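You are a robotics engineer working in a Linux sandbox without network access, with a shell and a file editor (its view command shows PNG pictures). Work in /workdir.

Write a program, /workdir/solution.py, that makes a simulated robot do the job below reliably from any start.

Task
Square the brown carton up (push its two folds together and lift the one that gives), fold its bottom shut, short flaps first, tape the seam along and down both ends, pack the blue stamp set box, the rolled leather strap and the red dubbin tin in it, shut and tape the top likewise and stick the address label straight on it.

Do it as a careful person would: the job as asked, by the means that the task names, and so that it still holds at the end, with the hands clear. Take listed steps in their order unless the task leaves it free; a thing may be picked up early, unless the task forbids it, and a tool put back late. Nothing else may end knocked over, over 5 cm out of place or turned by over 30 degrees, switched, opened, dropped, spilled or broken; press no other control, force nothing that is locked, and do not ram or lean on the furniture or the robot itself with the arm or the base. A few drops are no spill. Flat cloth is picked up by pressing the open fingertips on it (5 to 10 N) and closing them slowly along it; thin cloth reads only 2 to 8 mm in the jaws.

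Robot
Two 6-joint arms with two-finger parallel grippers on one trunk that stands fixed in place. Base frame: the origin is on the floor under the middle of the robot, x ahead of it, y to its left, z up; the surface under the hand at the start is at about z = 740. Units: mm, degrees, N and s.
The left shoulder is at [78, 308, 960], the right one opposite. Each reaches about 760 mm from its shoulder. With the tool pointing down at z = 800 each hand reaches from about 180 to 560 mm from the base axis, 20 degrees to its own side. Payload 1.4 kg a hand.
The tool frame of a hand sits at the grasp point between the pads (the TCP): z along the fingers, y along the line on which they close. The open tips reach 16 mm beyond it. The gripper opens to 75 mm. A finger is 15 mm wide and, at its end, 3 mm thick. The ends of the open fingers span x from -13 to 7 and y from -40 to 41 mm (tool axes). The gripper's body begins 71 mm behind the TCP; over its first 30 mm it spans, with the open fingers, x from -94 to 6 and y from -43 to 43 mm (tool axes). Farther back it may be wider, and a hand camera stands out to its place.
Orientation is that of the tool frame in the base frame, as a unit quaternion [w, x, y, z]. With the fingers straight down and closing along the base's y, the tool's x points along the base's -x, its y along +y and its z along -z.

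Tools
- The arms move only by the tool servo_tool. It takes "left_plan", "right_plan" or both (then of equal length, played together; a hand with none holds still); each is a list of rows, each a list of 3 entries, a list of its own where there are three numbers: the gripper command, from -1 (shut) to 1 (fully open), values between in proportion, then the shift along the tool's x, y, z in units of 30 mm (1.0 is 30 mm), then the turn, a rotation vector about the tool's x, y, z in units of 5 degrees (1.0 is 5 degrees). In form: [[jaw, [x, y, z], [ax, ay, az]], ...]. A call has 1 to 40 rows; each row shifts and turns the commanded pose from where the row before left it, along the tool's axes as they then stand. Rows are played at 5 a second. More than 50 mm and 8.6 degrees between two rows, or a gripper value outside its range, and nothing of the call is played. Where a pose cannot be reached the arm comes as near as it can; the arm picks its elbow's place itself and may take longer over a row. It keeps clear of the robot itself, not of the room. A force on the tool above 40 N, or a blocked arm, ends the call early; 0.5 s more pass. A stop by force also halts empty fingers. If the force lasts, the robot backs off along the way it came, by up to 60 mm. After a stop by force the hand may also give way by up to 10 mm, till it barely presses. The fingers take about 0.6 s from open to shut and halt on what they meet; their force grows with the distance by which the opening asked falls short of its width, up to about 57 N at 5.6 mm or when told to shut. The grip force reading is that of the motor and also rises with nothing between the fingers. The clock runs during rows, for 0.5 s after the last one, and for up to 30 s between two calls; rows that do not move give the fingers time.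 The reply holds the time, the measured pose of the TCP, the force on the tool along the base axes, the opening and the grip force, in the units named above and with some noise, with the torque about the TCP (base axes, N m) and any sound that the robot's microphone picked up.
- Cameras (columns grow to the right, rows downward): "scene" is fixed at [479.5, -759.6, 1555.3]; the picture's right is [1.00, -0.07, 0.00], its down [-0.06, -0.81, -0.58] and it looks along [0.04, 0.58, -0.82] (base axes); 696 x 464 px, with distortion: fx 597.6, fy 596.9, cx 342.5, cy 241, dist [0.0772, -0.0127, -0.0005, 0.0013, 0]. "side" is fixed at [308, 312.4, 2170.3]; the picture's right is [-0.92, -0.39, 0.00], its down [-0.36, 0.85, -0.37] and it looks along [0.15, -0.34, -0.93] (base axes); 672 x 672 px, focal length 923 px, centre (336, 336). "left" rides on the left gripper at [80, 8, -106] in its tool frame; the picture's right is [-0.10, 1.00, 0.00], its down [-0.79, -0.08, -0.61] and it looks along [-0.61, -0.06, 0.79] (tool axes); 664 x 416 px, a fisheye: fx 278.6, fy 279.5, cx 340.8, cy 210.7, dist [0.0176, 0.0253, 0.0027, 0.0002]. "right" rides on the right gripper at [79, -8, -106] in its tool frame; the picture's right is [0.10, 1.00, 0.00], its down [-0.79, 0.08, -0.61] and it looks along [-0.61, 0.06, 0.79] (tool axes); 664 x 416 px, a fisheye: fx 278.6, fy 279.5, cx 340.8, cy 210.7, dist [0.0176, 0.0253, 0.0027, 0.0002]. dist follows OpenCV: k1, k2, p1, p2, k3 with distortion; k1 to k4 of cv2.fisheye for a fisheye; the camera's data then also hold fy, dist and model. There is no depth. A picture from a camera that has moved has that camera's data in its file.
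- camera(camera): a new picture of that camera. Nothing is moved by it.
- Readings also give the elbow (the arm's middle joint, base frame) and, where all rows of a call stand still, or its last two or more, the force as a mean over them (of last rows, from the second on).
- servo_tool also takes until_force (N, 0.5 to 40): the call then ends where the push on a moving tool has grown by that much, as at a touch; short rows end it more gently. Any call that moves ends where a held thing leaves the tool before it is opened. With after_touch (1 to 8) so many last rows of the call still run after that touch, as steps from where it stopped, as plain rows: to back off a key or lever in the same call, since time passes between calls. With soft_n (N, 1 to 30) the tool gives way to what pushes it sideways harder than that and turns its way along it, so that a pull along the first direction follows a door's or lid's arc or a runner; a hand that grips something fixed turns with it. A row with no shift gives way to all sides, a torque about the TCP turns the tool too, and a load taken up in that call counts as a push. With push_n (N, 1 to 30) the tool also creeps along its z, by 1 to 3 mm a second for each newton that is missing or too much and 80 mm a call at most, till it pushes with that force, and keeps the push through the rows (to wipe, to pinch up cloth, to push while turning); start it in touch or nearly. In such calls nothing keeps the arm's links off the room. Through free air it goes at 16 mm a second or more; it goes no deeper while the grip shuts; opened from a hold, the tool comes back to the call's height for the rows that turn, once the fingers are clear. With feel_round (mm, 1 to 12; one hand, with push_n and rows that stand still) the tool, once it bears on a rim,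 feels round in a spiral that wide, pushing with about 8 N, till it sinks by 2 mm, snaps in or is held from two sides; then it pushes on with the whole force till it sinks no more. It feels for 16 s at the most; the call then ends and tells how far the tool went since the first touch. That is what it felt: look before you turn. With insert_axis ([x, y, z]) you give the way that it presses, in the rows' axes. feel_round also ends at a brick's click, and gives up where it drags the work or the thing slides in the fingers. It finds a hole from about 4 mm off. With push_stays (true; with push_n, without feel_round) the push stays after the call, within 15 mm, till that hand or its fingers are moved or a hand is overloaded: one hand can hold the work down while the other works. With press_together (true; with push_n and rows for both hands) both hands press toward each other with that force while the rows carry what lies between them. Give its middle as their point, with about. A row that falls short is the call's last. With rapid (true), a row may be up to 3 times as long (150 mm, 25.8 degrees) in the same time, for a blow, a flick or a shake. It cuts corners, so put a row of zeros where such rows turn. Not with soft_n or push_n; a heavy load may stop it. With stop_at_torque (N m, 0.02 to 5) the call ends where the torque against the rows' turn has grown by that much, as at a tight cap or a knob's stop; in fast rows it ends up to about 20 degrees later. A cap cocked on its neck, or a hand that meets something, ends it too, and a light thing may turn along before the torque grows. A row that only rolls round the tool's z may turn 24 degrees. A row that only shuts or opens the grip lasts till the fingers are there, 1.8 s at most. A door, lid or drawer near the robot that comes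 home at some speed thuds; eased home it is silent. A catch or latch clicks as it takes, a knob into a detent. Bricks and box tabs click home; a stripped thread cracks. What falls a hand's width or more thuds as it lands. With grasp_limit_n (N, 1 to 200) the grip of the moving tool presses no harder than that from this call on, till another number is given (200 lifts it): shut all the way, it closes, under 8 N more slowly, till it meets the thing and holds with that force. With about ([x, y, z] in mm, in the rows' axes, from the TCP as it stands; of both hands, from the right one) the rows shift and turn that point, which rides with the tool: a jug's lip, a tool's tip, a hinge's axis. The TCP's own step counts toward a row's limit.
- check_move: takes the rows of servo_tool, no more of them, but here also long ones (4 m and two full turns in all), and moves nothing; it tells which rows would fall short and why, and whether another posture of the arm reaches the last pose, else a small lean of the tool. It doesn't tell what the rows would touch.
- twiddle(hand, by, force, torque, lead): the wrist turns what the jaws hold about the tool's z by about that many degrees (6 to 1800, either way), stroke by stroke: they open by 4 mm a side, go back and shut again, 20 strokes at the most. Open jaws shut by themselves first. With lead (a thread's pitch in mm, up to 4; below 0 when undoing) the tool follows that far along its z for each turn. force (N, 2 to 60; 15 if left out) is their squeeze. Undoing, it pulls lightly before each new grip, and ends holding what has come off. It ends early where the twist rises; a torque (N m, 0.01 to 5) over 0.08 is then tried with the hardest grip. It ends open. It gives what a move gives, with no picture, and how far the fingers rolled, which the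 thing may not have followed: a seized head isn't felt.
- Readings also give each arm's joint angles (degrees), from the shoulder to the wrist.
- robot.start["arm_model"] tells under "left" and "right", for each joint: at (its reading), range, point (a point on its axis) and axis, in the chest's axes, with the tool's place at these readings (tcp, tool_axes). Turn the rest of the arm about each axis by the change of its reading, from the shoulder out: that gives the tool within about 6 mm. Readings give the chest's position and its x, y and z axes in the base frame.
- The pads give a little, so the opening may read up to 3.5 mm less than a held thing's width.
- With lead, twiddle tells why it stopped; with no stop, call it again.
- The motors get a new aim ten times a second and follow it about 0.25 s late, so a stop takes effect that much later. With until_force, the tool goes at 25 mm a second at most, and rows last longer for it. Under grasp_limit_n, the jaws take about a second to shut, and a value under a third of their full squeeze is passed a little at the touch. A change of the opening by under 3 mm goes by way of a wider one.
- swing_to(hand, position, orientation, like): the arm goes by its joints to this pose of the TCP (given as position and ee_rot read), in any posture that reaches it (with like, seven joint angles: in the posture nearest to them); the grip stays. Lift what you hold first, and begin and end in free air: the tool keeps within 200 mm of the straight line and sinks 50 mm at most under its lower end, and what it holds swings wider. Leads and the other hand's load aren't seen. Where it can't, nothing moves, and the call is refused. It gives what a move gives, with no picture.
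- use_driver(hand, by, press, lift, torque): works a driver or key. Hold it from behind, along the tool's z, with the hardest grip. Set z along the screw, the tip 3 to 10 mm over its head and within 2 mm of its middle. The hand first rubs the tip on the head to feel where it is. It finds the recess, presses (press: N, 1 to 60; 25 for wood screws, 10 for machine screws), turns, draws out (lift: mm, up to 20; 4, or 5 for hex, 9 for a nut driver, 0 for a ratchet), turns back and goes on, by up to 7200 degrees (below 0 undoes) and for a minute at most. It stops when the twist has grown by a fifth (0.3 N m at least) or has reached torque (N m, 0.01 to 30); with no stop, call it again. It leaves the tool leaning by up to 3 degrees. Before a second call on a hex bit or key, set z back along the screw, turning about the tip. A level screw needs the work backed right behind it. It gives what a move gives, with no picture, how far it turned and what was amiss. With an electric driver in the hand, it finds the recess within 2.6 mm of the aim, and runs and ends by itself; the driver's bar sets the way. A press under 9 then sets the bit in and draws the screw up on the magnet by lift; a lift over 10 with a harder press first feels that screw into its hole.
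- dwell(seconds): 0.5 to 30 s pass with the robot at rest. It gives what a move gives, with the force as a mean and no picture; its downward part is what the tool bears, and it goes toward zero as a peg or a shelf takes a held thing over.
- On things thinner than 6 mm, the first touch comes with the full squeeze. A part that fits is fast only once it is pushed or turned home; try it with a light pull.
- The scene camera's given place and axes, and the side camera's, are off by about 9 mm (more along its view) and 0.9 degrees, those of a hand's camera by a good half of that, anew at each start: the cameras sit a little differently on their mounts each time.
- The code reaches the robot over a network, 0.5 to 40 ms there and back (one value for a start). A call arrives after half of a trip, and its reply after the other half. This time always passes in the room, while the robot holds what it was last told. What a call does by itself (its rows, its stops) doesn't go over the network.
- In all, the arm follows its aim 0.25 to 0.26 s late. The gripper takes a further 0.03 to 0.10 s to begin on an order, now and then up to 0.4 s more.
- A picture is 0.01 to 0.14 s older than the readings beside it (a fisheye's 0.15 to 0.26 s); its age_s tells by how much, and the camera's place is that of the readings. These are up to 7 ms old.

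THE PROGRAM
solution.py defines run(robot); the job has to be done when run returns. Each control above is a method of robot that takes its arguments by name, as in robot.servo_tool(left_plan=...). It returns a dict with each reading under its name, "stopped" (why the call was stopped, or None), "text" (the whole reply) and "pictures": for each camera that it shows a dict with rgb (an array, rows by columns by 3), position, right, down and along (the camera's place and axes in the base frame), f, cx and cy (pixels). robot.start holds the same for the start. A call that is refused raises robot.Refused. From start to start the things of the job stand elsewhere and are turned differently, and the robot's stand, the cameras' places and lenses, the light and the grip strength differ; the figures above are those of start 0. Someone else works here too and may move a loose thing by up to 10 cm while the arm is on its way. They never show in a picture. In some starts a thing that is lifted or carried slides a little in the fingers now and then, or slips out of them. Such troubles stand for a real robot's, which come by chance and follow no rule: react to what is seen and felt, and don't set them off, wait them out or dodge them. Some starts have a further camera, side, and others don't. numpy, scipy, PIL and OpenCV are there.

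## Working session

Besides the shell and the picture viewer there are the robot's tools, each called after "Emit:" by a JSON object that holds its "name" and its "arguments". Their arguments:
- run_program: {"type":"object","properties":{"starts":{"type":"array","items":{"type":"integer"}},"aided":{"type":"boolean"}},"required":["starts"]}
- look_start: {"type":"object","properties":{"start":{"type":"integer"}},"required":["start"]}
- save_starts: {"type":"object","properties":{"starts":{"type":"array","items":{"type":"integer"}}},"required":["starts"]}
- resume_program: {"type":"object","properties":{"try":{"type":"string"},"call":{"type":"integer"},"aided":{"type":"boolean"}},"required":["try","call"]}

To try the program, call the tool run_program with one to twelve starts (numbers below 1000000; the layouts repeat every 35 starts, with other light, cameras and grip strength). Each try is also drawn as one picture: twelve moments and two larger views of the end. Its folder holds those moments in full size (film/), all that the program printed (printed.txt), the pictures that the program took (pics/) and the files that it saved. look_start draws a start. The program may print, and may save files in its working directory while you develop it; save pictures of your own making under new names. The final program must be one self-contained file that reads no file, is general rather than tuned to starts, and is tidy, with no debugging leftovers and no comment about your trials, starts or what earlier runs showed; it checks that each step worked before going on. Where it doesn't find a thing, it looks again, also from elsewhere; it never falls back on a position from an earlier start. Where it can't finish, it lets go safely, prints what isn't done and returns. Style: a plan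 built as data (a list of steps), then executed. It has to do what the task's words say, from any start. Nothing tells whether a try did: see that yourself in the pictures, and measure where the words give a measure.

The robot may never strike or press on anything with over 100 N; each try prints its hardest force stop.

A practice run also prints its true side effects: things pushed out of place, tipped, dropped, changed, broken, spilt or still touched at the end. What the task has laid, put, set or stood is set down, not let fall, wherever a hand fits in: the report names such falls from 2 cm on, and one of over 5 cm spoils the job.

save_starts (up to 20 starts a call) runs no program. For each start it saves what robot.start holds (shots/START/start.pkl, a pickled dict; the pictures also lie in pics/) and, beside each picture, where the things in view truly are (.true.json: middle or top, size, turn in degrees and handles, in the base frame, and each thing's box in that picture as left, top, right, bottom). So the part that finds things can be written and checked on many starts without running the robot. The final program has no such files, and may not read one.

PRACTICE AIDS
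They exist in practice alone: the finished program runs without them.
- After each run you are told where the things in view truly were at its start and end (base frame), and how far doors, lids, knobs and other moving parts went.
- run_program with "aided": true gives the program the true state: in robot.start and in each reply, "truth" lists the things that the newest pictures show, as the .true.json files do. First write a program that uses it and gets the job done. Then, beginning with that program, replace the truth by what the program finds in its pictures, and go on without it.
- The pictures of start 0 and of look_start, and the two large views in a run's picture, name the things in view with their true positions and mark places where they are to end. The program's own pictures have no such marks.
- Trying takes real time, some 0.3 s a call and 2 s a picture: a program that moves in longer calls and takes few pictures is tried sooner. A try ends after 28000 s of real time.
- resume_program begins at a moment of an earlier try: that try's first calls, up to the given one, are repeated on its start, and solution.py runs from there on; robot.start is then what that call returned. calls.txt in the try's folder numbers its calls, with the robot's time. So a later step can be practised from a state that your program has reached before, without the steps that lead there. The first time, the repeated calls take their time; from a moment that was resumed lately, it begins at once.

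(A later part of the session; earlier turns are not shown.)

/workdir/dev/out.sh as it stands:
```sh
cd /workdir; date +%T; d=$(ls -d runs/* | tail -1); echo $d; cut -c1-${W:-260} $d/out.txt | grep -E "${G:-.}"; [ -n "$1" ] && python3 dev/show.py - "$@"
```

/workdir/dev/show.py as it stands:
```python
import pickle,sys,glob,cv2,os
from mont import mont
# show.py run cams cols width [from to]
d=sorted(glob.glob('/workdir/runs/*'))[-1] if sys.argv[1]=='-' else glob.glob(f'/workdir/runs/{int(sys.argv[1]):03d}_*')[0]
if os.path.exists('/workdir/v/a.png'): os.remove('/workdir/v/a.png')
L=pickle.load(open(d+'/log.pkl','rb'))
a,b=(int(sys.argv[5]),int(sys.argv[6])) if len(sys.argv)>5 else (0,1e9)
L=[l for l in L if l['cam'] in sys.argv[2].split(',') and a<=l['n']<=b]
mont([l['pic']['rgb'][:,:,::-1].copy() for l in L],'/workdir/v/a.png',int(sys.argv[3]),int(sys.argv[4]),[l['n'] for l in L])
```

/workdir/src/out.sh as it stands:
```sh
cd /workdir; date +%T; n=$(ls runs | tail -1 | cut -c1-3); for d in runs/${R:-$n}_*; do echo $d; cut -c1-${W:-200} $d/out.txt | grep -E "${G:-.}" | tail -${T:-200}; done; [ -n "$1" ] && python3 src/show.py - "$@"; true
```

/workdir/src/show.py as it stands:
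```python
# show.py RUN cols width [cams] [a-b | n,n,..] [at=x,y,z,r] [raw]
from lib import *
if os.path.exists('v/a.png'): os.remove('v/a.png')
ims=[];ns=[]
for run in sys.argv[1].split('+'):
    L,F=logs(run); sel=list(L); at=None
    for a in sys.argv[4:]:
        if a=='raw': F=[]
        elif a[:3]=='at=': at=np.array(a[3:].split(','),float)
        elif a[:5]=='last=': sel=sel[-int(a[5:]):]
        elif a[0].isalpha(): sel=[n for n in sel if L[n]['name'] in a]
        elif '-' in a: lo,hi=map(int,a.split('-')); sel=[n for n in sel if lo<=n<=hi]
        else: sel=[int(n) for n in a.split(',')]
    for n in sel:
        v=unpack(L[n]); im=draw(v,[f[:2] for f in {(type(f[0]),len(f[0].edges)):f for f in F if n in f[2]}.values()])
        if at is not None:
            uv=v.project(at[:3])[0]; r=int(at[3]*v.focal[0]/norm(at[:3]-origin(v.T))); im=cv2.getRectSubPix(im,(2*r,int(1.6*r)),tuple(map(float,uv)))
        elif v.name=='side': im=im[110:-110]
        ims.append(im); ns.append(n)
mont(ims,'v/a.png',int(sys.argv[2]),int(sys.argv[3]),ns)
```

Emit:
{"name": "run_program", "arguments": {"starts": [0,2,3,10,21], "aided": true}}

```text
start 0: the program ran to its end; ended at 648 s after 427 calls; force stops 0; side effects: none; picture: runs/048_start0/film.png
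truly, at the start (base frame, mm): brown carton middle [484.0, -195.0, 742.0], turned -86.0 degrees; blue stamp set box middle [465.0, 79.0, 762.0], turned -86.0 degrees; brown carton inside top [440.0, -198.0, 828.0], turned -86.0 degrees; rolled leather strap middle [375.0, 116.0, 760.0], turned -86.0 degrees; red dubbin tin middle [380.0, 30.0, 764.0], turned -86.0 degrees; address label middle [594.0, 35.0, 815.0], turned -93.0 degrees; brown carton left bottom flap middle [392.0, -166.0, 749.0], turned to 0.0 degrees (shut 90.0, open 0.0); brown carton front bottom flap middle [391.0, -201.0, 742.0], turned to 0.0 degrees (shut 90.0, open 0.0); brown carton left wall middle [482.0, -160.0, 749.0], turned to 2.0 degrees (shut 90.0, open 0.0); brown carton back bottom flap middle [402.0, -370.0, 752.0], turned to 0.0 degrees (shut 90.0, open 0.0); brown carton right bottom flap middle [408.0, -405.0, 745.0], turned to -0.0 degrees (shut 90.0, open 0.0); prize tray middle [419.0, 76.0, 746.0], turned -86.0 degrees; brown carton left top flap middle [572.0, -154.0, 749.0], turned to 0.0 degrees (shut 90.0, open 0.0); brown carton back wall middle [496.0, -364.0, 752.0], turned to 178.0 degrees (shut 90.0, open 0.0); brown carton front top flap middle [578.0, -188.0, 742.0], turned to 0.0 degrees (shut 90.0, open 0.0); brown carton right wall middle [498.0, -399.0, 745.0], turned to 2.0 degrees (shut 90.0, open 0.0)
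truly, at the end (base frame, mm): brown carton middle [553.0, -232.0, 792.0], turned -58.0 degrees; blue stamp set box middle [518.0, -262.0, 765.0], turned -66.0 degrees; brown carton inside top [480.0, -278.0, 748.0], turned -58.0 degrees; rolled leather strap middle [465.0, -323.0, 762.0], turned 158.0 degrees; red dubbin tin middle [437.0, -278.0, 766.0], turned 81.0 degrees; address label middle [594.0, 35.0, 815.0], turned -93.0 degrees; brown carton left top flap middle [417.0, -178.0, 882.0], turned to 1.0 degrees (shut 90.0, open 0.0); brown carton front top flap middle [554.0, -231.0, 886.0], turned to -1.4 degrees (shut 90.0, open 0.0); brown carton left wall middle [417.0, -178.0, 792.0], turned to 87.7 degrees (shut 90.0, open 0.0); brown carton back top flap middle [410.0, -329.0, 886.0], turned to 0.6 degrees (shut 90.0, open 0.0); brown carton left bottom flap middle [441.0, -213.0, 745.0], turned to 89.7 degrees (shut 90.0, open 0.0); brown carton right top flap middle [546.0, -383.0, 882.0], turned to 0.9 degrees (shut 90.0, open 0.0); brown carton front bottom flap middle [517.0, -255.0, 742.0], turned to 90.0 degrees (shut 90.0, open 0.0); prize tray middle [419.0, 76.0, 746.0], turned -86.0 degrees; label feeder middle [620.0, 33.0, 777.0], turned -93.0 degrees; brown carton back wall middle [410.0, -330.0, 792.0], turned to 92.3 degrees (shut 90.0, open 0.0)
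truly, parts that move: brown carton left bottom flap turns from 90 (shut) to 0 (open) degrees: 0 at the start, 0 to 93.6 on the way, 89.7 at the end; brown carton front bottom flap turns from 90 (shut) to 0 (open) degrees: 0 at the start, 0 to 90.3 on the way, 90 at the end; brown carton left wall turns from 90 (shut) to 0 (open) degrees: 2 at the start, 2 to 135 on the way, 87.7 at the end; brown carton back bottom flap turns from 90 (shut) to 0 (open) degrees: 0 at the start, 0 to 90.3 on the way, 90 at the end; brown carton right bottom flap turns from 90 (shut) to 0 (open) degrees: -0 at the start, -0 to 101.4 on the way, 89.7 at the end; brown carton left top flap turns from 90 (shut) to 0 (open) degrees: 0 at the start, 0 to 4.7 on the way, 1 at the end; brown carton back wall turns from 90 (shut) to 0 (open) degrees: 178 at the start, 45 to 178 on the way, 92.3 at the end; brown carton front top flap turns from 90 (shut) to 0 (open) degrees: 0 at the start, -7.5 to 3.8 on the way, -1.4 at the end

start 2: the program ran to its end; ended at 620 s after 517 calls; force stops 0; side effects: none; picture: runs/048_start2/film.png
truly, at the start (base frame, mm): brown carton middle [387.0, -133.0, 742.0], turned -70.0 degrees; blue stamp set box middle [369.0, 128.0, 762.0], turned -89.0 degrees; brown carton inside top [345.0, -148.0, 828.0], turned -70.0 degrees; rolled leather strap middle [280.0, 169.0, 760.0], turned -89.0 degrees; red dubbin tin middle [282.0, 83.0, 764.0], turned -89.0 degrees; address label middle [488.0, 91.0, 815.0], turned -84.0 degrees; brown carton left bottom flap middle [290.0, -130.0, 749.0], turned to 0.0 degrees (shut 90.0, open 0.0); brown carton front bottom flap middle [298.0, -165.0, 742.0], turned to 0.0 degrees (shut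 90.0, open 0.0); brown carton left wall middle [375.0, -100.0, 749.0], turned to 2.0 degrees (shut 90.0, open 0.0); brown carton back bottom flap middle [356.0, -324.0, 752.0], turned to 0.0 degrees (shut 90.0, open 0.0); brown carton left top flap middle [459.0, -69.0, 749.0], turned to 0.0 degrees (shut 90.0, open 0.0); brown carton back wall middle [444.0, -292.0, 752.0], turned to 178.0 degrees (shut 90.0, open 0.0); brown carton front top flap middle [475.0, -101.0, 742.0], turned to 0.0 degrees (shut 90.0, open 0.0); brown carton right bottom flap middle [372.0, -356.0, 745.0], turned to -0.0 degrees (shut 90.0, open 0.0); brown carton right wall middle [456.0, -326.0, 745.0], turned to 2.0 degrees (shut 90.0, open 0.0); brown carton back top flap middle [533.0, -261.0, 752.0], turned to 0.0 degrees (shut 90.0, open 0.0)
truly, at the end (base frame, mm): brown carton middle [548.0, -231.0, 792.0], turned -60.0 degrees; blue stamp set box middle [253.0, -96.0, 758.0], turned -89.0 degrees; brown carton inside top [473.0, -274.0, 748.0], turned -60.0 degrees; rolled leather strap middle [280.0, 169.0, 760.0], turned -89.0 degrees; red dubbin tin middle [282.0, 83.0, 764.0], turned -89.0 degrees; address label middle [488.0, 91.0, 815.0], turned -84.0 degrees; brown carton left top flap middle [413.0, -172.0, 882.0], turned to -0.2 degrees (shut 90.0, open 0.0); brown carton back top flap middle [402.0, -323.0, 886.0], turned to 0.8 degrees (shut 90.0, open 0.0); brown carton left wall middle [413.0, -172.0, 792.0], turned to 87.7 degrees (shut 90.0, open 0.0); brown carton back wall middle [401.0, -323.0, 792.0], turned to 92.3 degrees (shut 90.0, open 0.0); brown carton front top flap middle [548.0, -231.0, 886.0], turned to 0.6 degrees (shut 90.0, open 0.0); prize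 tray middle [323.0, 127.0, 746.0], turned -89.0 degrees; brown carton left bottom flap middle [437.0, -208.0, 745.0], turned to 89.8 degrees (shut 90.0, open 0.0); brown carton back bottom flap middle [439.0, -302.0, 742.0], turned to 90.0 degrees (shut 90.0, open 0.0)
truly, parts that move: brown carton left bottom flap turns from 90 (shut) to 0 (open) degrees: 0 at the start, 0 to 93.4 on the way, 89.8 at the end; brown carton front bottom flap turns from 90 (shut) to 0 (open) degrees: 0 at the start, 0 to 90.3 on the way, 90.1 at the end; brown carton left wall turns from 90 (shut) to 0 (open) degrees: 2 at the start, 2 to 135 on the way, 87.7 at the end; brown carton back bottom flap turns from 90 (shut) to 0 (open) degrees: 0 at the start, 0 to 90.3 on the way, 90 at the end; brown carton left top flap turns from 90 (shut) to 0 (open) degrees: 0 at the start, -0.3 to 0 on the way, -0.2 at the end; brown carton back wall turns from 90 (shut) to 0 (open) degrees: 178 at the start, 45 to 178 on the way, 92.3 at the end; brown carton front top flap turns from 90 (shut) to 0 (open) degrees: 0 at the start, -0.6 to 4 on the way, 0.6 at the end; brown carton right bottom flap turns from 90 (shut) to 0 (open) degrees: -0 at the start, -0 to 103.2 on the way, 89.8 at the end

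start 3: the program ran to its end; ended at 294 s after 240 calls; force stops 0; side effects: none; picture: runs/048_start3/film.png
truly, at the start (base frame, mm): brown carton middle [524.0, -115.0, 742.0], turned -85.0 degrees; blue stamp set box middle [529.0, 175.0, 762.0], turned -90.0 degrees; brown carton inside top [479.0, -118.0, 828.0], turned -85.0 degrees; rolled leather strap middle [441.0, 218.0, 760.0], turned -90.0 degrees; red dubbin tin middle [441.0, 132.0, 764.0], turned -90.0 degrees; address label middle [645.0, 162.0, 815.0], turned -94.0 degrees; brown carton left bottom flap middle [431.0, -87.0, 749.0], turned to 0.0 degrees (shut 90.0, open 0.0); brown carton front bottom flap middle [430.0, -122.0, 742.0], turned to 0.0 degrees (shut 90.0, open 0.0); brown carton back bottom flap middle [444.0, -291.0, 752.0], turned to 0.0 degrees (shut 90.0, open 0.0); brown carton left wall middle [521.0, -80.0, 749.0], turned to 2.0 degrees (shut 90.0, open 0.0); brown carton back wall middle [537.0, -284.0, 752.0], turned to 178.0 degrees (shut 90.0, open 0.0); brown carton left top flap middle [611.0, -73.0, 749.0], turned to 0.0 degrees (shut 90.0, open 0.0); brown carton front top flap middle [617.0, -107.0, 742.0], turned to 0.0 degrees (shut 90.0, open 0.0); brown carton back top flap middle [631.0, -277.0, 752.0], turned to 0.0 degrees (shut 90.0, open 0.0); prize tray middle [483.0, 175.0, 746.0], turned -90.0 degrees
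truly, at the end (base frame, mm): brown carton middle [463.0, -150.0, 742.0], turned -72.0 degrees; blue stamp set box middle [529.0, 175.0, 762.0], turned -90.0 degrees; brown carton inside top [420.0, -164.0, 828.0], turned -72.0 degrees; rolled leather strap middle [441.0, 218.0, 760.0], turned -90.0 degrees; red dubbin tin middle [441.0, 132.0, 764.0], turned -90.0 degrees; address label middle [645.0, 162.0, 815.0], turned -94.0 degrees; brown carton back bottom flap middle [419.0, -317.0, 834.0], turned to 0.0 degrees (shut 90.0, open 0.0); brown carton left bottom flap middle [362.0, -132.0, 789.0], turned to 0.0 degrees (shut 90.0, open 0.0); brown carton back wall middle [508.0, -288.0, 834.0], turned to 148.8 degrees (shut 90.0, open 0.0); brown carton right bottom flap middle [437.0, -362.0, 786.0], turned to -0.0 degrees (shut 90.0, open 0.0); brown carton left wall middle [448.0, -104.0, 789.0], turned to 31.3 degrees (shut 90.0, open 0.0); brown carton front bottom flap middle [374.0, -179.0, 742.0], turned to 0.1 degrees (shut 90.0, open 0.0); brown carton back top flap middle [597.0, -259.0, 834.0], turned to 0.0 degrees (shut 90.0, open 0.0); brown carton left top flap middle [533.0, -76.0, 789.0], turned to 0.0 degrees (shut 90.0, open 0.0); brown carton right top flap middle [608.0, -306.0, 786.0], turned to -0.0 degrees (shut 90.0, open 0.0); brown carton front top flap middle [552.0, -121.0, 742.0], turned to 0.1 degrees (shut 90.0, open 0.0)
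truly, parts that move: brown carton left bottom flap turns from 90 (shut) to 0 (open) degrees: 0 at the start, 0 to 0 on the way, 0 at the end; brown carton front bottom flap turns from 90 (shut) to 0 (open) degrees: 0 at the start, 0 to 0.1 on the way, 0.1 at the end; brown carton back bottom flap turns from 90 (shut) to 0 (open) degrees: 0 at the start, 0 to 0 on the way, 0 at the end; brown carton left wall turns from 90 (shut) to 0 (open) degrees: 2 at the start, 2 to 97 on the way, 31.3 at the end; brown carton back wall turns from 90 (shut) to 0 (open) degrees: 178 at the start, 83 to 178 on the way, 148.8 at the end; brown carton left top flap turns from 90 (shut) to 0 (open) degrees: 0 at the start, 0 to 0 on the way, 0 at the end; brown carton front top flap turns from 90 (shut) to 0 (open) degrees: 0 at the start, 0 to 0.1 on the way, 0.1 at the end; brown carton back top flap turns from 90 (shut) to 0 (open) degrees: 0 at the start, 0 to 0 on the way, 0 at the end

start 10: the program ran to its end; ended at 956 s after 634 calls; force stops 0; side effects: none; picture: runs/048_start10/film.png
truly, at the start (base frame, mm): brown carton middle [481.0, -21.0, 742.0], turned -108.0 degrees; blue stamp set box middle [479.0, 225.0, 762.0], turned -90.0 degrees; brown carton inside top [438.0, -8.0, 828.0], turned -108.0 degrees; rolled leather strap middle [391.0, 268.0, 760.0], turned -90.0 degrees; red dubbin tin middle [391.0, 182.0, 764.0], turned -90.0 degrees; address label middle [605.0, 215.0, 815.0], turned -83.0 degrees; brown carton back bottom flap middle [340.0, -155.0, 752.0], turned to 0.0 degrees (shut 90.0, open 0.0); brown carton front bottom flap middle [391.0, 7.0, 742.0], turned to 0.0 degrees (shut 90.0, open 0.0); brown carton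 left bottom flap middle [405.0, 40.0, 749.0], turned to 0.0 degrees (shut 90.0, open 0.0); brown carton back wall middle [429.0, -183.0, 752.0], turned to 178.0 degrees (shut 90.0, open 0.0); prize tray middle [433.0, 225.0, 746.0], turned -90.0 degrees; brown carton left wall middle [491.0, 13.0, 749.0], turned to 2.0 degrees (shut 90.0, open 0.0); brown carton back top flap middle [519.0, -211.0, 752.0], turned to 0.0 degrees (shut 90.0, open 0.0); brown carton front top flap middle [570.0, -49.0, 742.0], turned to 0.0 degrees (shut 90.0, open 0.0); brown carton left top flap middle [577.0, -15.0, 749.0], turned to 0.0 degrees (shut 90.0, open 0.0); label feeder middle [630.0, 218.0, 777.0], turned -83.0 degrees
truly, at the end (base frame, mm): brown carton middle [572.0, -215.0, 792.0], turned -50.0 degrees; address label middle [605.0, 215.0, 815.0], turned -83.0 degrees; brown carton back top flap middle [472.0, -299.0, 843.0], turned to 90.0 degrees (shut 90.0, open 0.0); brown carton back wall middle [439.0, -327.0, 792.0], turned to 90.8 degrees (shut 90.0, open 0.0); brown carton right top flap middle [555.0, -332.0, 839.0], turned to 90.0 degrees (shut 90.0, open 0.0); brown carton left top flap middle [455.0, -210.0, 839.0], turned to 90.0 degrees (shut 90.0, open 0.0); brown carton front top flap middle [538.0, -242.0, 843.0], turned to 90.3 degrees (shut 90.0, open 0.0); brown carton right wall middle [583.0, -365.0, 792.0], turned to 89.2 degrees (shut 90.0, open 0.0); brown carton left wall middle [428.0, -177.0, 792.0], turned to 89.2 degrees (shut 90.0, open 0.0); red tape gun middle [406.0, -563.0, 769.0], turned 41.0 degrees
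truly, parts that move: brown carton back bottom flap turns from 90 (shut) to 0 (open) degrees: 0 at the start, 0 to 90.3 on the way, 90 at the end; brown carton front bottom flap turns from 90 (shut) to 0 (open) degrees: 0 at the start, 0 to 90.3 on the way, 90 at the end; brown carton left bottom flap turns from 90 (shut) to 0 (open) degrees: 0 at the start, 0 to 95.5 on the way, 89.7 at the end; brown carton back wall turns from 90 (shut) to 0 (open) degrees: 178 at the start, 45 to 178 on the way, 90.8 at the end; brown carton left wall turns from 90 (shut) to 0 (open) degrees: 2 at the start, 2 to 135 on the way, 89.2 at the end; brown carton back top flap turns from 90 (shut) to 0 (open) degrees: 0 at the start, -3.6 to 90.3 on the way, 90 at the end; brown carton front top flap turns from 90 (shut) to 0 (open) degrees: 0 at the start, -9.6 to 90.3 on the way, 90.3 at the end; brown carton left top flap turns from 90 (shut) to 0 (open) degrees: 0 at the start, 0 to 92.9 on the way, 90 at the end

start 21: the program ran to its end; ended at 304 s after 228 calls; force stops 0; side effects: prize carton back bottom is still touched; prize carton front bottom is still touched; picture: runs/048_start21/film.png
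truly, at the start (base frame, mm): brown carton middle [530.0, -219.0, 742.0], turned -101.0 degrees; blue stamp set box middle [521.0, 53.0, 762.0], turned -93.0 degrees; brown carton inside top [486.0, -210.0, 828.0], turned -101.0 degrees; rolled leather strap middle [436.0, 101.0, 760.0], turned -93.0 degrees; red dubbin tin middle [431.0, 15.0, 764.0], turned -93.0 degrees; address label middle [665.0, 54.0, 815.0], turned -65.0 degrees; brown carton front bottom flap middle [438.0, -201.0, 742.0], turned to 0.0 degrees (shut 90.0, open 0.0); brown carton left bottom flap middle [448.0, -167.0, 749.0], turned to 0.0 degrees (shut 90.0, open 0.0); brown carton back bottom flap middle [406.0, -368.0, 752.0], turned to 0.0 degrees (shut 90.0, open 0.0); brown carton right bottom flap middle [403.0, -403.0, 745.0], turned to -0.0 degrees (shut 90.0, open 0.0); brown carton left wall middle [537.0, -184.0, 749.0], turned to 2.0 degrees (shut 90.0, open 0.0); brown carton back wall middle [498.0, -386.0, 752.0], turned to 178.0 degrees (shut 90.0, open 0.0); brown carton right wall middle [491.0, -420.0, 745.0], turned to 2.0 degrees (shut 90.0, open 0.0); brown carton left top flap middle [625.0, -201.0, 749.0], turned to 0.0 degrees (shut 90.0, open 0.0); brown carton front top flap middle [622.0, -236.0, 742.0], turned to 0.0 degrees (shut 90.0, open 0.0); brown carton back top flap middle [590.0, -403.0, 752.0], turned to 0.0 degrees (shut 90.0, open 0.0)
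truly, at the end (base frame, mm): brown carton middle [400.0, -282.0, 876.0], turned -59.0 degrees; blue stamp set box middle [521.0, 53.0, 762.0], turned -93.0 degrees; brown carton inside top [474.0, -237.0, 921.0], turned -59.0 degrees; rolled leather strap middle [436.0, 101.0, 760.0], turned -93.0 degrees; red dubbin tin middle [431.0, 15.0, 764.0], turned -93.0 degrees; address label middle [665.0, 54.0, 815.0], turned -65.0 degrees; brown carton left bottom flap middle [434.0, -174.0, 924.0], turned to 89.4 degrees (shut 90.0, open 0.0); brown carton front bottom flap middle [436.0, -261.0, 936.0], turned to 77.5 degrees (shut 90.0, open 0.0); brown carton back bottom flap middle [516.0, -220.0, 937.0], turned to 76.1 degrees (shut 90.0, open 0.0); brown carton left wall middle [413.0, -136.0, 876.0], turned to 87.8 degrees (shut 90.0, open 0.0); brown carton back wall middle [552.0, -198.0, 876.0], turned to 92.2 degrees (shut 90.0, open 0.0); brown carton right bottom flap middle [518.0, -307.0, 924.0], turned to 89.4 degrees (shut 90.0, open 0.0); brown carton left top flap middle [413.0, -136.0, 787.0], turned to 0.0 degrees (shut 90.0, open 0.0); brown carton front top flap middle [402.0, -281.0, 783.0], turned to 2.7 degrees (shut 90.0, open 0.0); brown carton back top flap middle [552.0, -198.0, 783.0], turned to -0.1 degrees (shut 90.0, open 0.0); brown carton right wall middle [539.0, -344.0, 876.0], turned to 87.8 degrees (shut 90.0, open 0.0)
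truly, parts that move: brown carton front bottom flap turns from 90 (shut) to 0 (open) degrees: 0 at the start, 0 to 90.3 on the way, 77.5 at the end; brown carton left bottom flap turns from 90 (shut) to 0 (open) degrees: 0 at the start, 0 to 95 on the way, 89.4 at the end; brown carton back bottom flap turns from 90 (shut) to 0 (open) degrees: 0 at the start, 0 to 90.3 on the way, 76.1 at the end; brown carton right bottom flap turns from 90 (shut) to 0 (open) degrees: -0 at the start, -0 to 100.9 on the way, 89.4 at the end; brown carton left wall turns from 90 (shut) to 0 (open) degrees: 2 at the start, 2 to 135 on the way, 87.8 at the end; brown carton back wall turns from 90 (shut) to 0 (open) degrees: 178 at the start, 45 to 178 on the way, 92.2 at the end; brown carton right wall turns from 90 (shut) to 0 (open) degrees: 2 at the start, 2 to 135 on the way, 87.8 at the end; brown carton left top flap turns from 90 (shut) to 0 (open) degrees: 0 at the start, 0 to 0 on the way, 0 at the end
```

```bash
cd /workdir; G="Could|FAIL|DONE 15" T=7 W=150 sh src/out.sh
```

```text
22:57:09
runs/048_start0
Could not pack the dubbin tin: the move was stopped: stopped in row 6 (right hand): the held thing left the tool; the commanded pose is now the measur
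Could not fold the top shut: the right hand cannot reach.
Could not fold the top shut: the right hand cannot reach.
Could not fold the top shut: the right hand cannot reach.
Could not fold the top shut: the right hand cannot reach.
Could not fold the top shut: the right hand cannot reach.
FAIL 422 Failed('gave up') ['require:23']
runs/048_start10
Could not pack the dubbin tin: the dubbin tin has not come down in its place.
Could not stick the label on: the carton is nowhere to be seen.
Could not stick the label on: the right hand has no room to work.
Could not stick the label on: the right hand has no room to work.
Could not stick the label on: the right hand has no room to work.
Could not stick the label on: the right hand has no room to work.
FAIL 629 Failed('gave up') ['require:23']
runs/048_start2
Could not pack the stamp set box: the stamp set box keeps moving.
Could not pack the stamp set box: the stamp set box keeps moving.
Could not pack the stamp set box: the stamp set box keeps moving.
Could not pack the stamp set box: the stamp set box keeps moving.
Could not pack the stamp set box: the stamp set box keeps moving.
FAIL 512 Failed('gave up') ['require:23']
runs/048_start21
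Could not tape the bottom: the tape gun sits askew.
Could not free the right hand: the move was stopped: stopped in row 1 (right hand): the held thing left the tool; the commanded pose is now the measur
Could not tape the bottom: the right hand has no room to work.
Could not tape the bottom: the right hand has no room to work.
Could not tape the bottom: the right hand has no room to work.
Could not tape the bottom: the right hand has no room to work.
FAIL 223 Failed('gave up') ['require:23']
runs/048_start3
Could not square the carton up: the carton is nowhere to be seen.
Could not square the carton up: the carton is nowhere to be seen.
Could not square the carton up: the carton is nowhere to be seen.
Could not square the carton up: the carton is nowhere to be seen.
Could not square the carton up: the carton is nowhere to be seen.
FAIL 235 Failed('gave up') ['require:23']
```

```bash
cd /workdir && wc -l src/*.py && ls runs | tail -12
```

```text
   219 src/a_geo.py
    47 src/b_cam.py
    13 src/build.py
   261 src/c_rig.py
   115 src/d_cal.py
    59 src/dry.py
     5 src/dry_extra.py
   215 src/e_see.py
    10 src/ed.py
   347 src/f_job.py
   282 src/g_job.py
    75 src/h_plan.py
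    20 src/lib.py
    15 src/mont.py
    22 src/o1.py
    17 src/o2.py
    12 src/o3.py
    16 src/o4.py
    15 src/o5.py
     8 src/o6.py
    22 src/opt.py
    20 src/show.py
    13 src/t1.py
    26 src/t_cal.py
    30 src/t_col.py
    15 src/t_col2.py
     6 src/t_gun.py
     9 src/t_hand.py
    17 src/t_lay.py
    24 src/t_orth.py
    24 src/t_see.py
     5 src/x_hand.py
    19 src/x_lab.py
    23 src/x_lab2.py
    15 src/x_sq.py
    84 src/z_dev.py
  2125 total
041_start1
042_start1
043_start1
044_start1
045_start1
046_start1
047_start1
048_start0
048_start10
048_start2
048_start21
048_start3
```

```bash
cd /workdir && cat src/a_geo.py src/b_cam.py
```

```text
"""Squares up a flat carton, shuts and tapes its bottom, packs it, shuts and tapes its top and labels it.

Units are mm, degrees and N. Poses are 4 x 4 matrices in the base frame; the helpers take whole arrays of them.
"""
import cv2
import numpy as np
from scipy.optimize import least_squares
from scipy.sparse.csgraph import shortest_path
from scipy.spatial.transform import Rotation

# ---------------------------------------------------------------------------------------------------- geometry

X, Y, Z = np.eye(3)
TABLE = 740.0


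class Failed(Exception):
    """A step did not go as it should."""


def require(condition, complaint):
    if not condition:
        raise Failed(complaint)


def sin(deg):
    return np.sin(np.radians(deg))


def cos(deg):
    return np.cos(np.radians(deg))


def wrap(deg, period=360):
    return (deg + period / 2) % period - period / 2


def heading(v):
    return np.degrees(np.arctan2(v[..., 1], v[..., 0]))


def norm(v):
    return np.sqrt((v * v).sum(-1))


def unit(v):
    return v / (norm(v)[..., None] + 1e-12)


def vec(*parts):
    return np.stack(np.broadcast_arrays(*parts), -1).astype(float)


def every(*choices):
    """All combinations of the choices, as one flat array for each."""
    return [a.ravel() for a in np.meshgrid(*choices, indexing='ij')]


def pose(p=(0, 0, 0), R=np.eye(3)):
    T = np.zeros(np.broadcast_shapes(np.shape(p)[:-1], np.shape(R)[:-2]) + (4, 4))
    T[..., :3, :3], T[..., :3, 3], T[..., 3, 3] = R, p, 1
    return T


def shift(x=0, y=0, z=0):
    return pose(vec(x, y, z))


def turn(axis, deg):
    k, deg = np.cross(np.eye(3), axis), np.asarray(deg)[..., None, None]
    return pose(R=np.eye(3) + sin(deg) * k + (1 - cos(deg)) * (k @ k))


def spot(x, y, z, yaw=0):
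    return shift(x, y, z) @ turn(Z, yaw)


def origin(T):
    return T[..., :3, 3]


def yaw_of(T):
    return heading(T[..., :3, 0])


def inv(T):
    return np.linalg.inv(T)


def apply(T, p):
    """One point, or rows of points, carried by one pose or by many."""
    p = np.asarray(p, float)
    if p.ndim == 1:
        return T[..., :3, :3] @ p + origin(T)
    return p @ np.swapaxes(T[..., :3, :3], -1, -2) + origin(T)[..., None, :]


def nudge(T, x):
    """T shifted by x[:3] and turned about its own origin by the rotation vector x[3:]."""
    return pose(origin(T) + x[..., :3], Rotation.from_rotvec(np.radians(x[..., 3:])).as_matrix() @ T[:3, :3])


def change(A, B):
    """The nudge that takes A to B."""
    return np.r_[origin(B) - origin(A), np.degrees(Rotation.from_matrix(B[:3, :3] @ A[:3, :3].T).as_rotvec())]


def aim(yaw=0, pitch=0, roll=0):
    """Tool axes that point down, tipped by pitch toward the heading yaw, and rolled."""
    return turn(Z, yaw) @ turn(Y, 180 - np.asarray(pitch)) @ turn(Z, roll)


def carry(T, balls):
    """Balls (x, y, z, radius) carried by poses."""
    p = apply(T, balls[:, :3])
    return np.concatenate([p, np.broadcast_to(balls[:, 3:], p.shape[:-1] + (1,))], -1)


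def block(T, low, high):
    """A cuboid as the pose of its middle and its half sizes."""
    low, high = np.array(low, float), np.array(high, float)
    return T @ pose((low + high) / 2), (high - low) / 2


def off_blocks(balls, blocks):
    gap = np.inf
    for T, half in blocks:
        out = np.abs(apply(inv(T), balls[..., :3])) - half
        gap = np.minimum(gap, norm(np.maximum(out, 0)) + np.minimum(out.max(-1), 0))
    return gap - balls[..., 3]


def off_balls(a, b):
    return (norm(a[..., :, None, :3] - b[..., None, :, :3]) - b[..., None, :, 3]).min(-1) - a[..., 3]


# -------------------------------------------------------------------------------------------------- arm model

FINGERTIP = np.array([-2.0, 0, 16])
BY_TIP = pose(-FINGERTIP)
FURNITURE = {'table': [block(np.eye(4), (150, -1000, 500), (1200, 1000, TABLE))],
             'shelf': [block(np.eye(4), (-300, -400, 800), (160, 400, 853))],
             'board': [block(shift(690, 0, TABLE) @ turn(Y, 20), (0, -550, 0), (200, -40, 320))]}
FINGER_BALLS = np.array([(x, side * y, z, r, side) for x, y, z, r in (
    (-2, 0, 10, 6), (-9, 1, -8, 10), (-8, 5, -32, 13), (-35, 5, -32, 13), (-9, 11, -60, 15), (-45, 11, -60, 15), (-83, 11, -60, 15))
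    for side in (1, -1)], float)
PALM_BALLS = np.array([(x, y, -82, 18) for x in (-14, -44, -74) for y in (26, -26)]
                      + [(-44, 0, -125, 32), (80, 0, -115, 27), (30, 0, -105, 10)], float)


class Chain:
    """Kinematics of one arm, with joint angles counted from the posture in which the hand points straight ahead."""

    def __init__(self, model, chest):
        joints, neutral = [0, 1, 3, 4, 5, 6], np.array([0, 0, 90, 0, 90, 0])
        T, points, axes = chest, [], []
        for j, angle in zip(joints, neutral):
            point, axis = np.array(model['point'][j], float), unit(np.array(model['axis'][j], float))
            points.append(apply(T, point))
            axes.append(T[:3, :3] @ axis)
            T = T @ pose(point) @ turn(axis, angle - model['at'][j]) @ pose(-point)
        p = np.array(points)
        sense = np.sign((np.array(axes) * [Z, Y, Y, Y, Z, X]).sum(1))
        self.limits = np.sort((np.array(model['range'])[joints].T - neutral) * sense, 0)
        self.base = np.r_[p[0, :2], p[1, 2]]
        self.offset, self.link = p[1, 0] - p[0, 0], p[4, 0] - p[3, 0]
        self.upper, self.fore = norm(p[2] - p[1]), norm(p[3] - p[2])
        self.crank = 90 - heading((p[3] - p[2])[::2])
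        self.wrist = apply(turn(Y, -90), [p[4, 0], p[5, 1], p[5, 2]] - apply(T, model['tcp']))

    def frames(self, q):
        """The tool's pose, and a point on each joint's axis with that axis."""
        column = pose(self.base) @ turn(Z, q[..., 0])
        shoulder = column @ shift(self.offset) @ turn(Y, q[..., 1])
        elbow = shoulder @ shift(z=self.upper) @ turn(Y, q[..., 2] + self.crank)
        knuckle = elbow @ shift(z=self.fore) @ turn(Y, q[..., 3] - self.crank)
        wrist = knuckle @ shift(self.link) @ turn(Z, q[..., 4])
        links = np.stack([column, shoulder, elbow, knuckle, wrist, wrist], -3)
        axes = np.einsum('...jab,jb->...ja', links[..., :3, :3], np.array([Z, Y, Y, Y, Z, X]))
        return wrist @ turn(X, q[..., 5]) @ turn(Y, 90) @ pose(-self.wrist), origin(links), axes

    def tool(self, q):
        return self.frames(q)[0]

    def joints(self, T):
        """Joint angles for tool poses; a pose beyond reach gives an elbow angle beyond its limit."""
        w = apply(T, self.wrist) - self.base
        azimuth = heading(w)
        R = turn(Z, -azimuth) @ T
        pitch = -heading(R[..., :3:2, 2])
        arm = vec(w[..., 2] + self.link * sin(pitch), norm(w[..., :2]) - self.link * cos(pitch) - self.offset)
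        a, b = self.upper, self.fore
        bend = np.degrees(np.arccos(np.clip((norm(arm) ** 2 - a * a - b * b) / (2 * a * b), -1, 1)))
        lift = heading(arm) - heading(vec(a + b * cos(bend), b * sin(bend)))
        return vec(azimuth, lift, bend - self.crank, wrap(pitch - lift - bend + self.crank),
                   np.degrees(np.arcsin(np.clip(R[..., 1, 2], -1, 1))), heading(R[..., 1, 1::-1]))

    def slack(self, q):
        """Degrees left to the nearest joint limit or to a nearly stretched elbow."""
        return np.minimum(np.minimum(q - self.limits[0], self.limits[1] - q).min(-1), q[..., 2] + self.crank - 12)

    def torques(self, q, loads=()):
        """Joint torques (N m) of the arm's own weight, and of forces at points of the tool."""
        T, at, axes = self.frames(q)

        def moment(place, force, last=6):
            return np.cross(axes, place[..., None, :] - at) @ force / 1000 * (np.arange(6) < last)
        own = (moment(at[..., 1:3, :].mean(-2), -14 * Z, 2) + moment(at[..., 2:4, :].mean(-2), -10 * Z, 3)
               + moment(at[..., 4, :], -5 * Z, 4) + moment(apply(T, (-44, 0, -110)), -9 * Z))
        return own, sum((moment(apply(T, point), force) for force, point in loads), 0 * own)

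    def balls(self, q, width, held):
        """Balls that cover the fingers (first), what they hold, the hand and the forearm."""
        T, at, _ = self.frames(q)
        fingers = FINGER_BALLS[:, :4] + np.outer(FINGER_BALLS[:, 4], [0, width / 2, 0, 0])
        t = np.linspace(0, 1, 6)[:, None]
        arm = np.concatenate([at[..., 2:3, :] * (1 - t) + at[..., 3:4, :] * t, at[..., 4:5, :]], -2)
        radii = np.broadcast_to(np.array([40, 32, 30, 30, 32, 40, 42.0])[:, None], arm.shape[:-1] + (1,))
        return np.concatenate([carry(T, np.r_[fingers, held, PALM_BALLS]), np.concatenate([arm, radii], -1)], -2)
from a_geo import *
# ---------------------------------------------------------------------------------------------------- cameras


def blur(image, sigma):
    return cv2.GaussianBlur(image, (0, 0), sigma)


class View:
    """One picture with its lens, its place as given and its place T as calibrated."""

    def __init__(self, name, data):
        self.name = name
        self.rgb = np.ascontiguousarray(data['rgb'])
        u, _, vt = np.linalg.svd(np.column_stack([data['right'], data['down'], data['along']]))
        self.given = self.T = pose(data['position'], u @ vt)
        self.focal = vec(data['f'], data.get('fy', data['f']))
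        self.centre = vec(data['cx'], data['cy'])
        self.fisheye = data.get('model') == 'fisheye'
        self.dist = np.array(data.get('dist', np.zeros(5)), float)
        self.posture = None
        self.arms = np.zeros((0, 4))

    def project(self, points):
        """The pixels of points, and whether they are in the picture."""
        p = (np.asarray(points, float) - origin(self.T)) @ self.T[:3, :3]
        if self.fisheye:
            angle = np.arctan2(norm(p[..., :2]), p[..., 2])
            xy = unit(p[..., :2]) * (angle * np.polyval(np.r_[self.dist[3::-1], 1], angle ** 2))[..., None]
            seen = angle < 1.1
        else:
            x, y = np.moveaxis(p[..., :2] / np.maximum(p[..., 2:], 1), -1, 0)
            rr, (k1, k2, p1, p2, k3) = x * x + y * y, self.dist
            s = 1 + rr * (k1 + rr * (k2 + rr * k3)) + 2 * (p1 * y + p2 * x)
            xy, seen = vec(x * s + p2 * rr, y * s + p1 * rr), rr < 1
        uv = xy * self.focal + self.centre
        return uv, seen & ((uv > 1) & (uv < np.array(self.rgb.shape[1::-1]) - 2)).all(-1)

    def rays(self, uv):
        K = np.r_[np.c_[np.diag(self.focal), self.centre], [Z]]
        undistort = cv2.fisheye.undistortPoints if self.fisheye else cv2.undistortPoints
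        xy = undistort(np.array(uv, float).reshape(-1, 1, 2), K, self.dist)[:, 0]
        return unit(vec(*xy.T, 1)) @ self.T[:3, :3].T

    def sample(self, image, points):
        uv, seen = self.project(points)
        return cv2.remap(image, uv.astype(np.float32), None, cv2.INTER_LINEAR), seen
```

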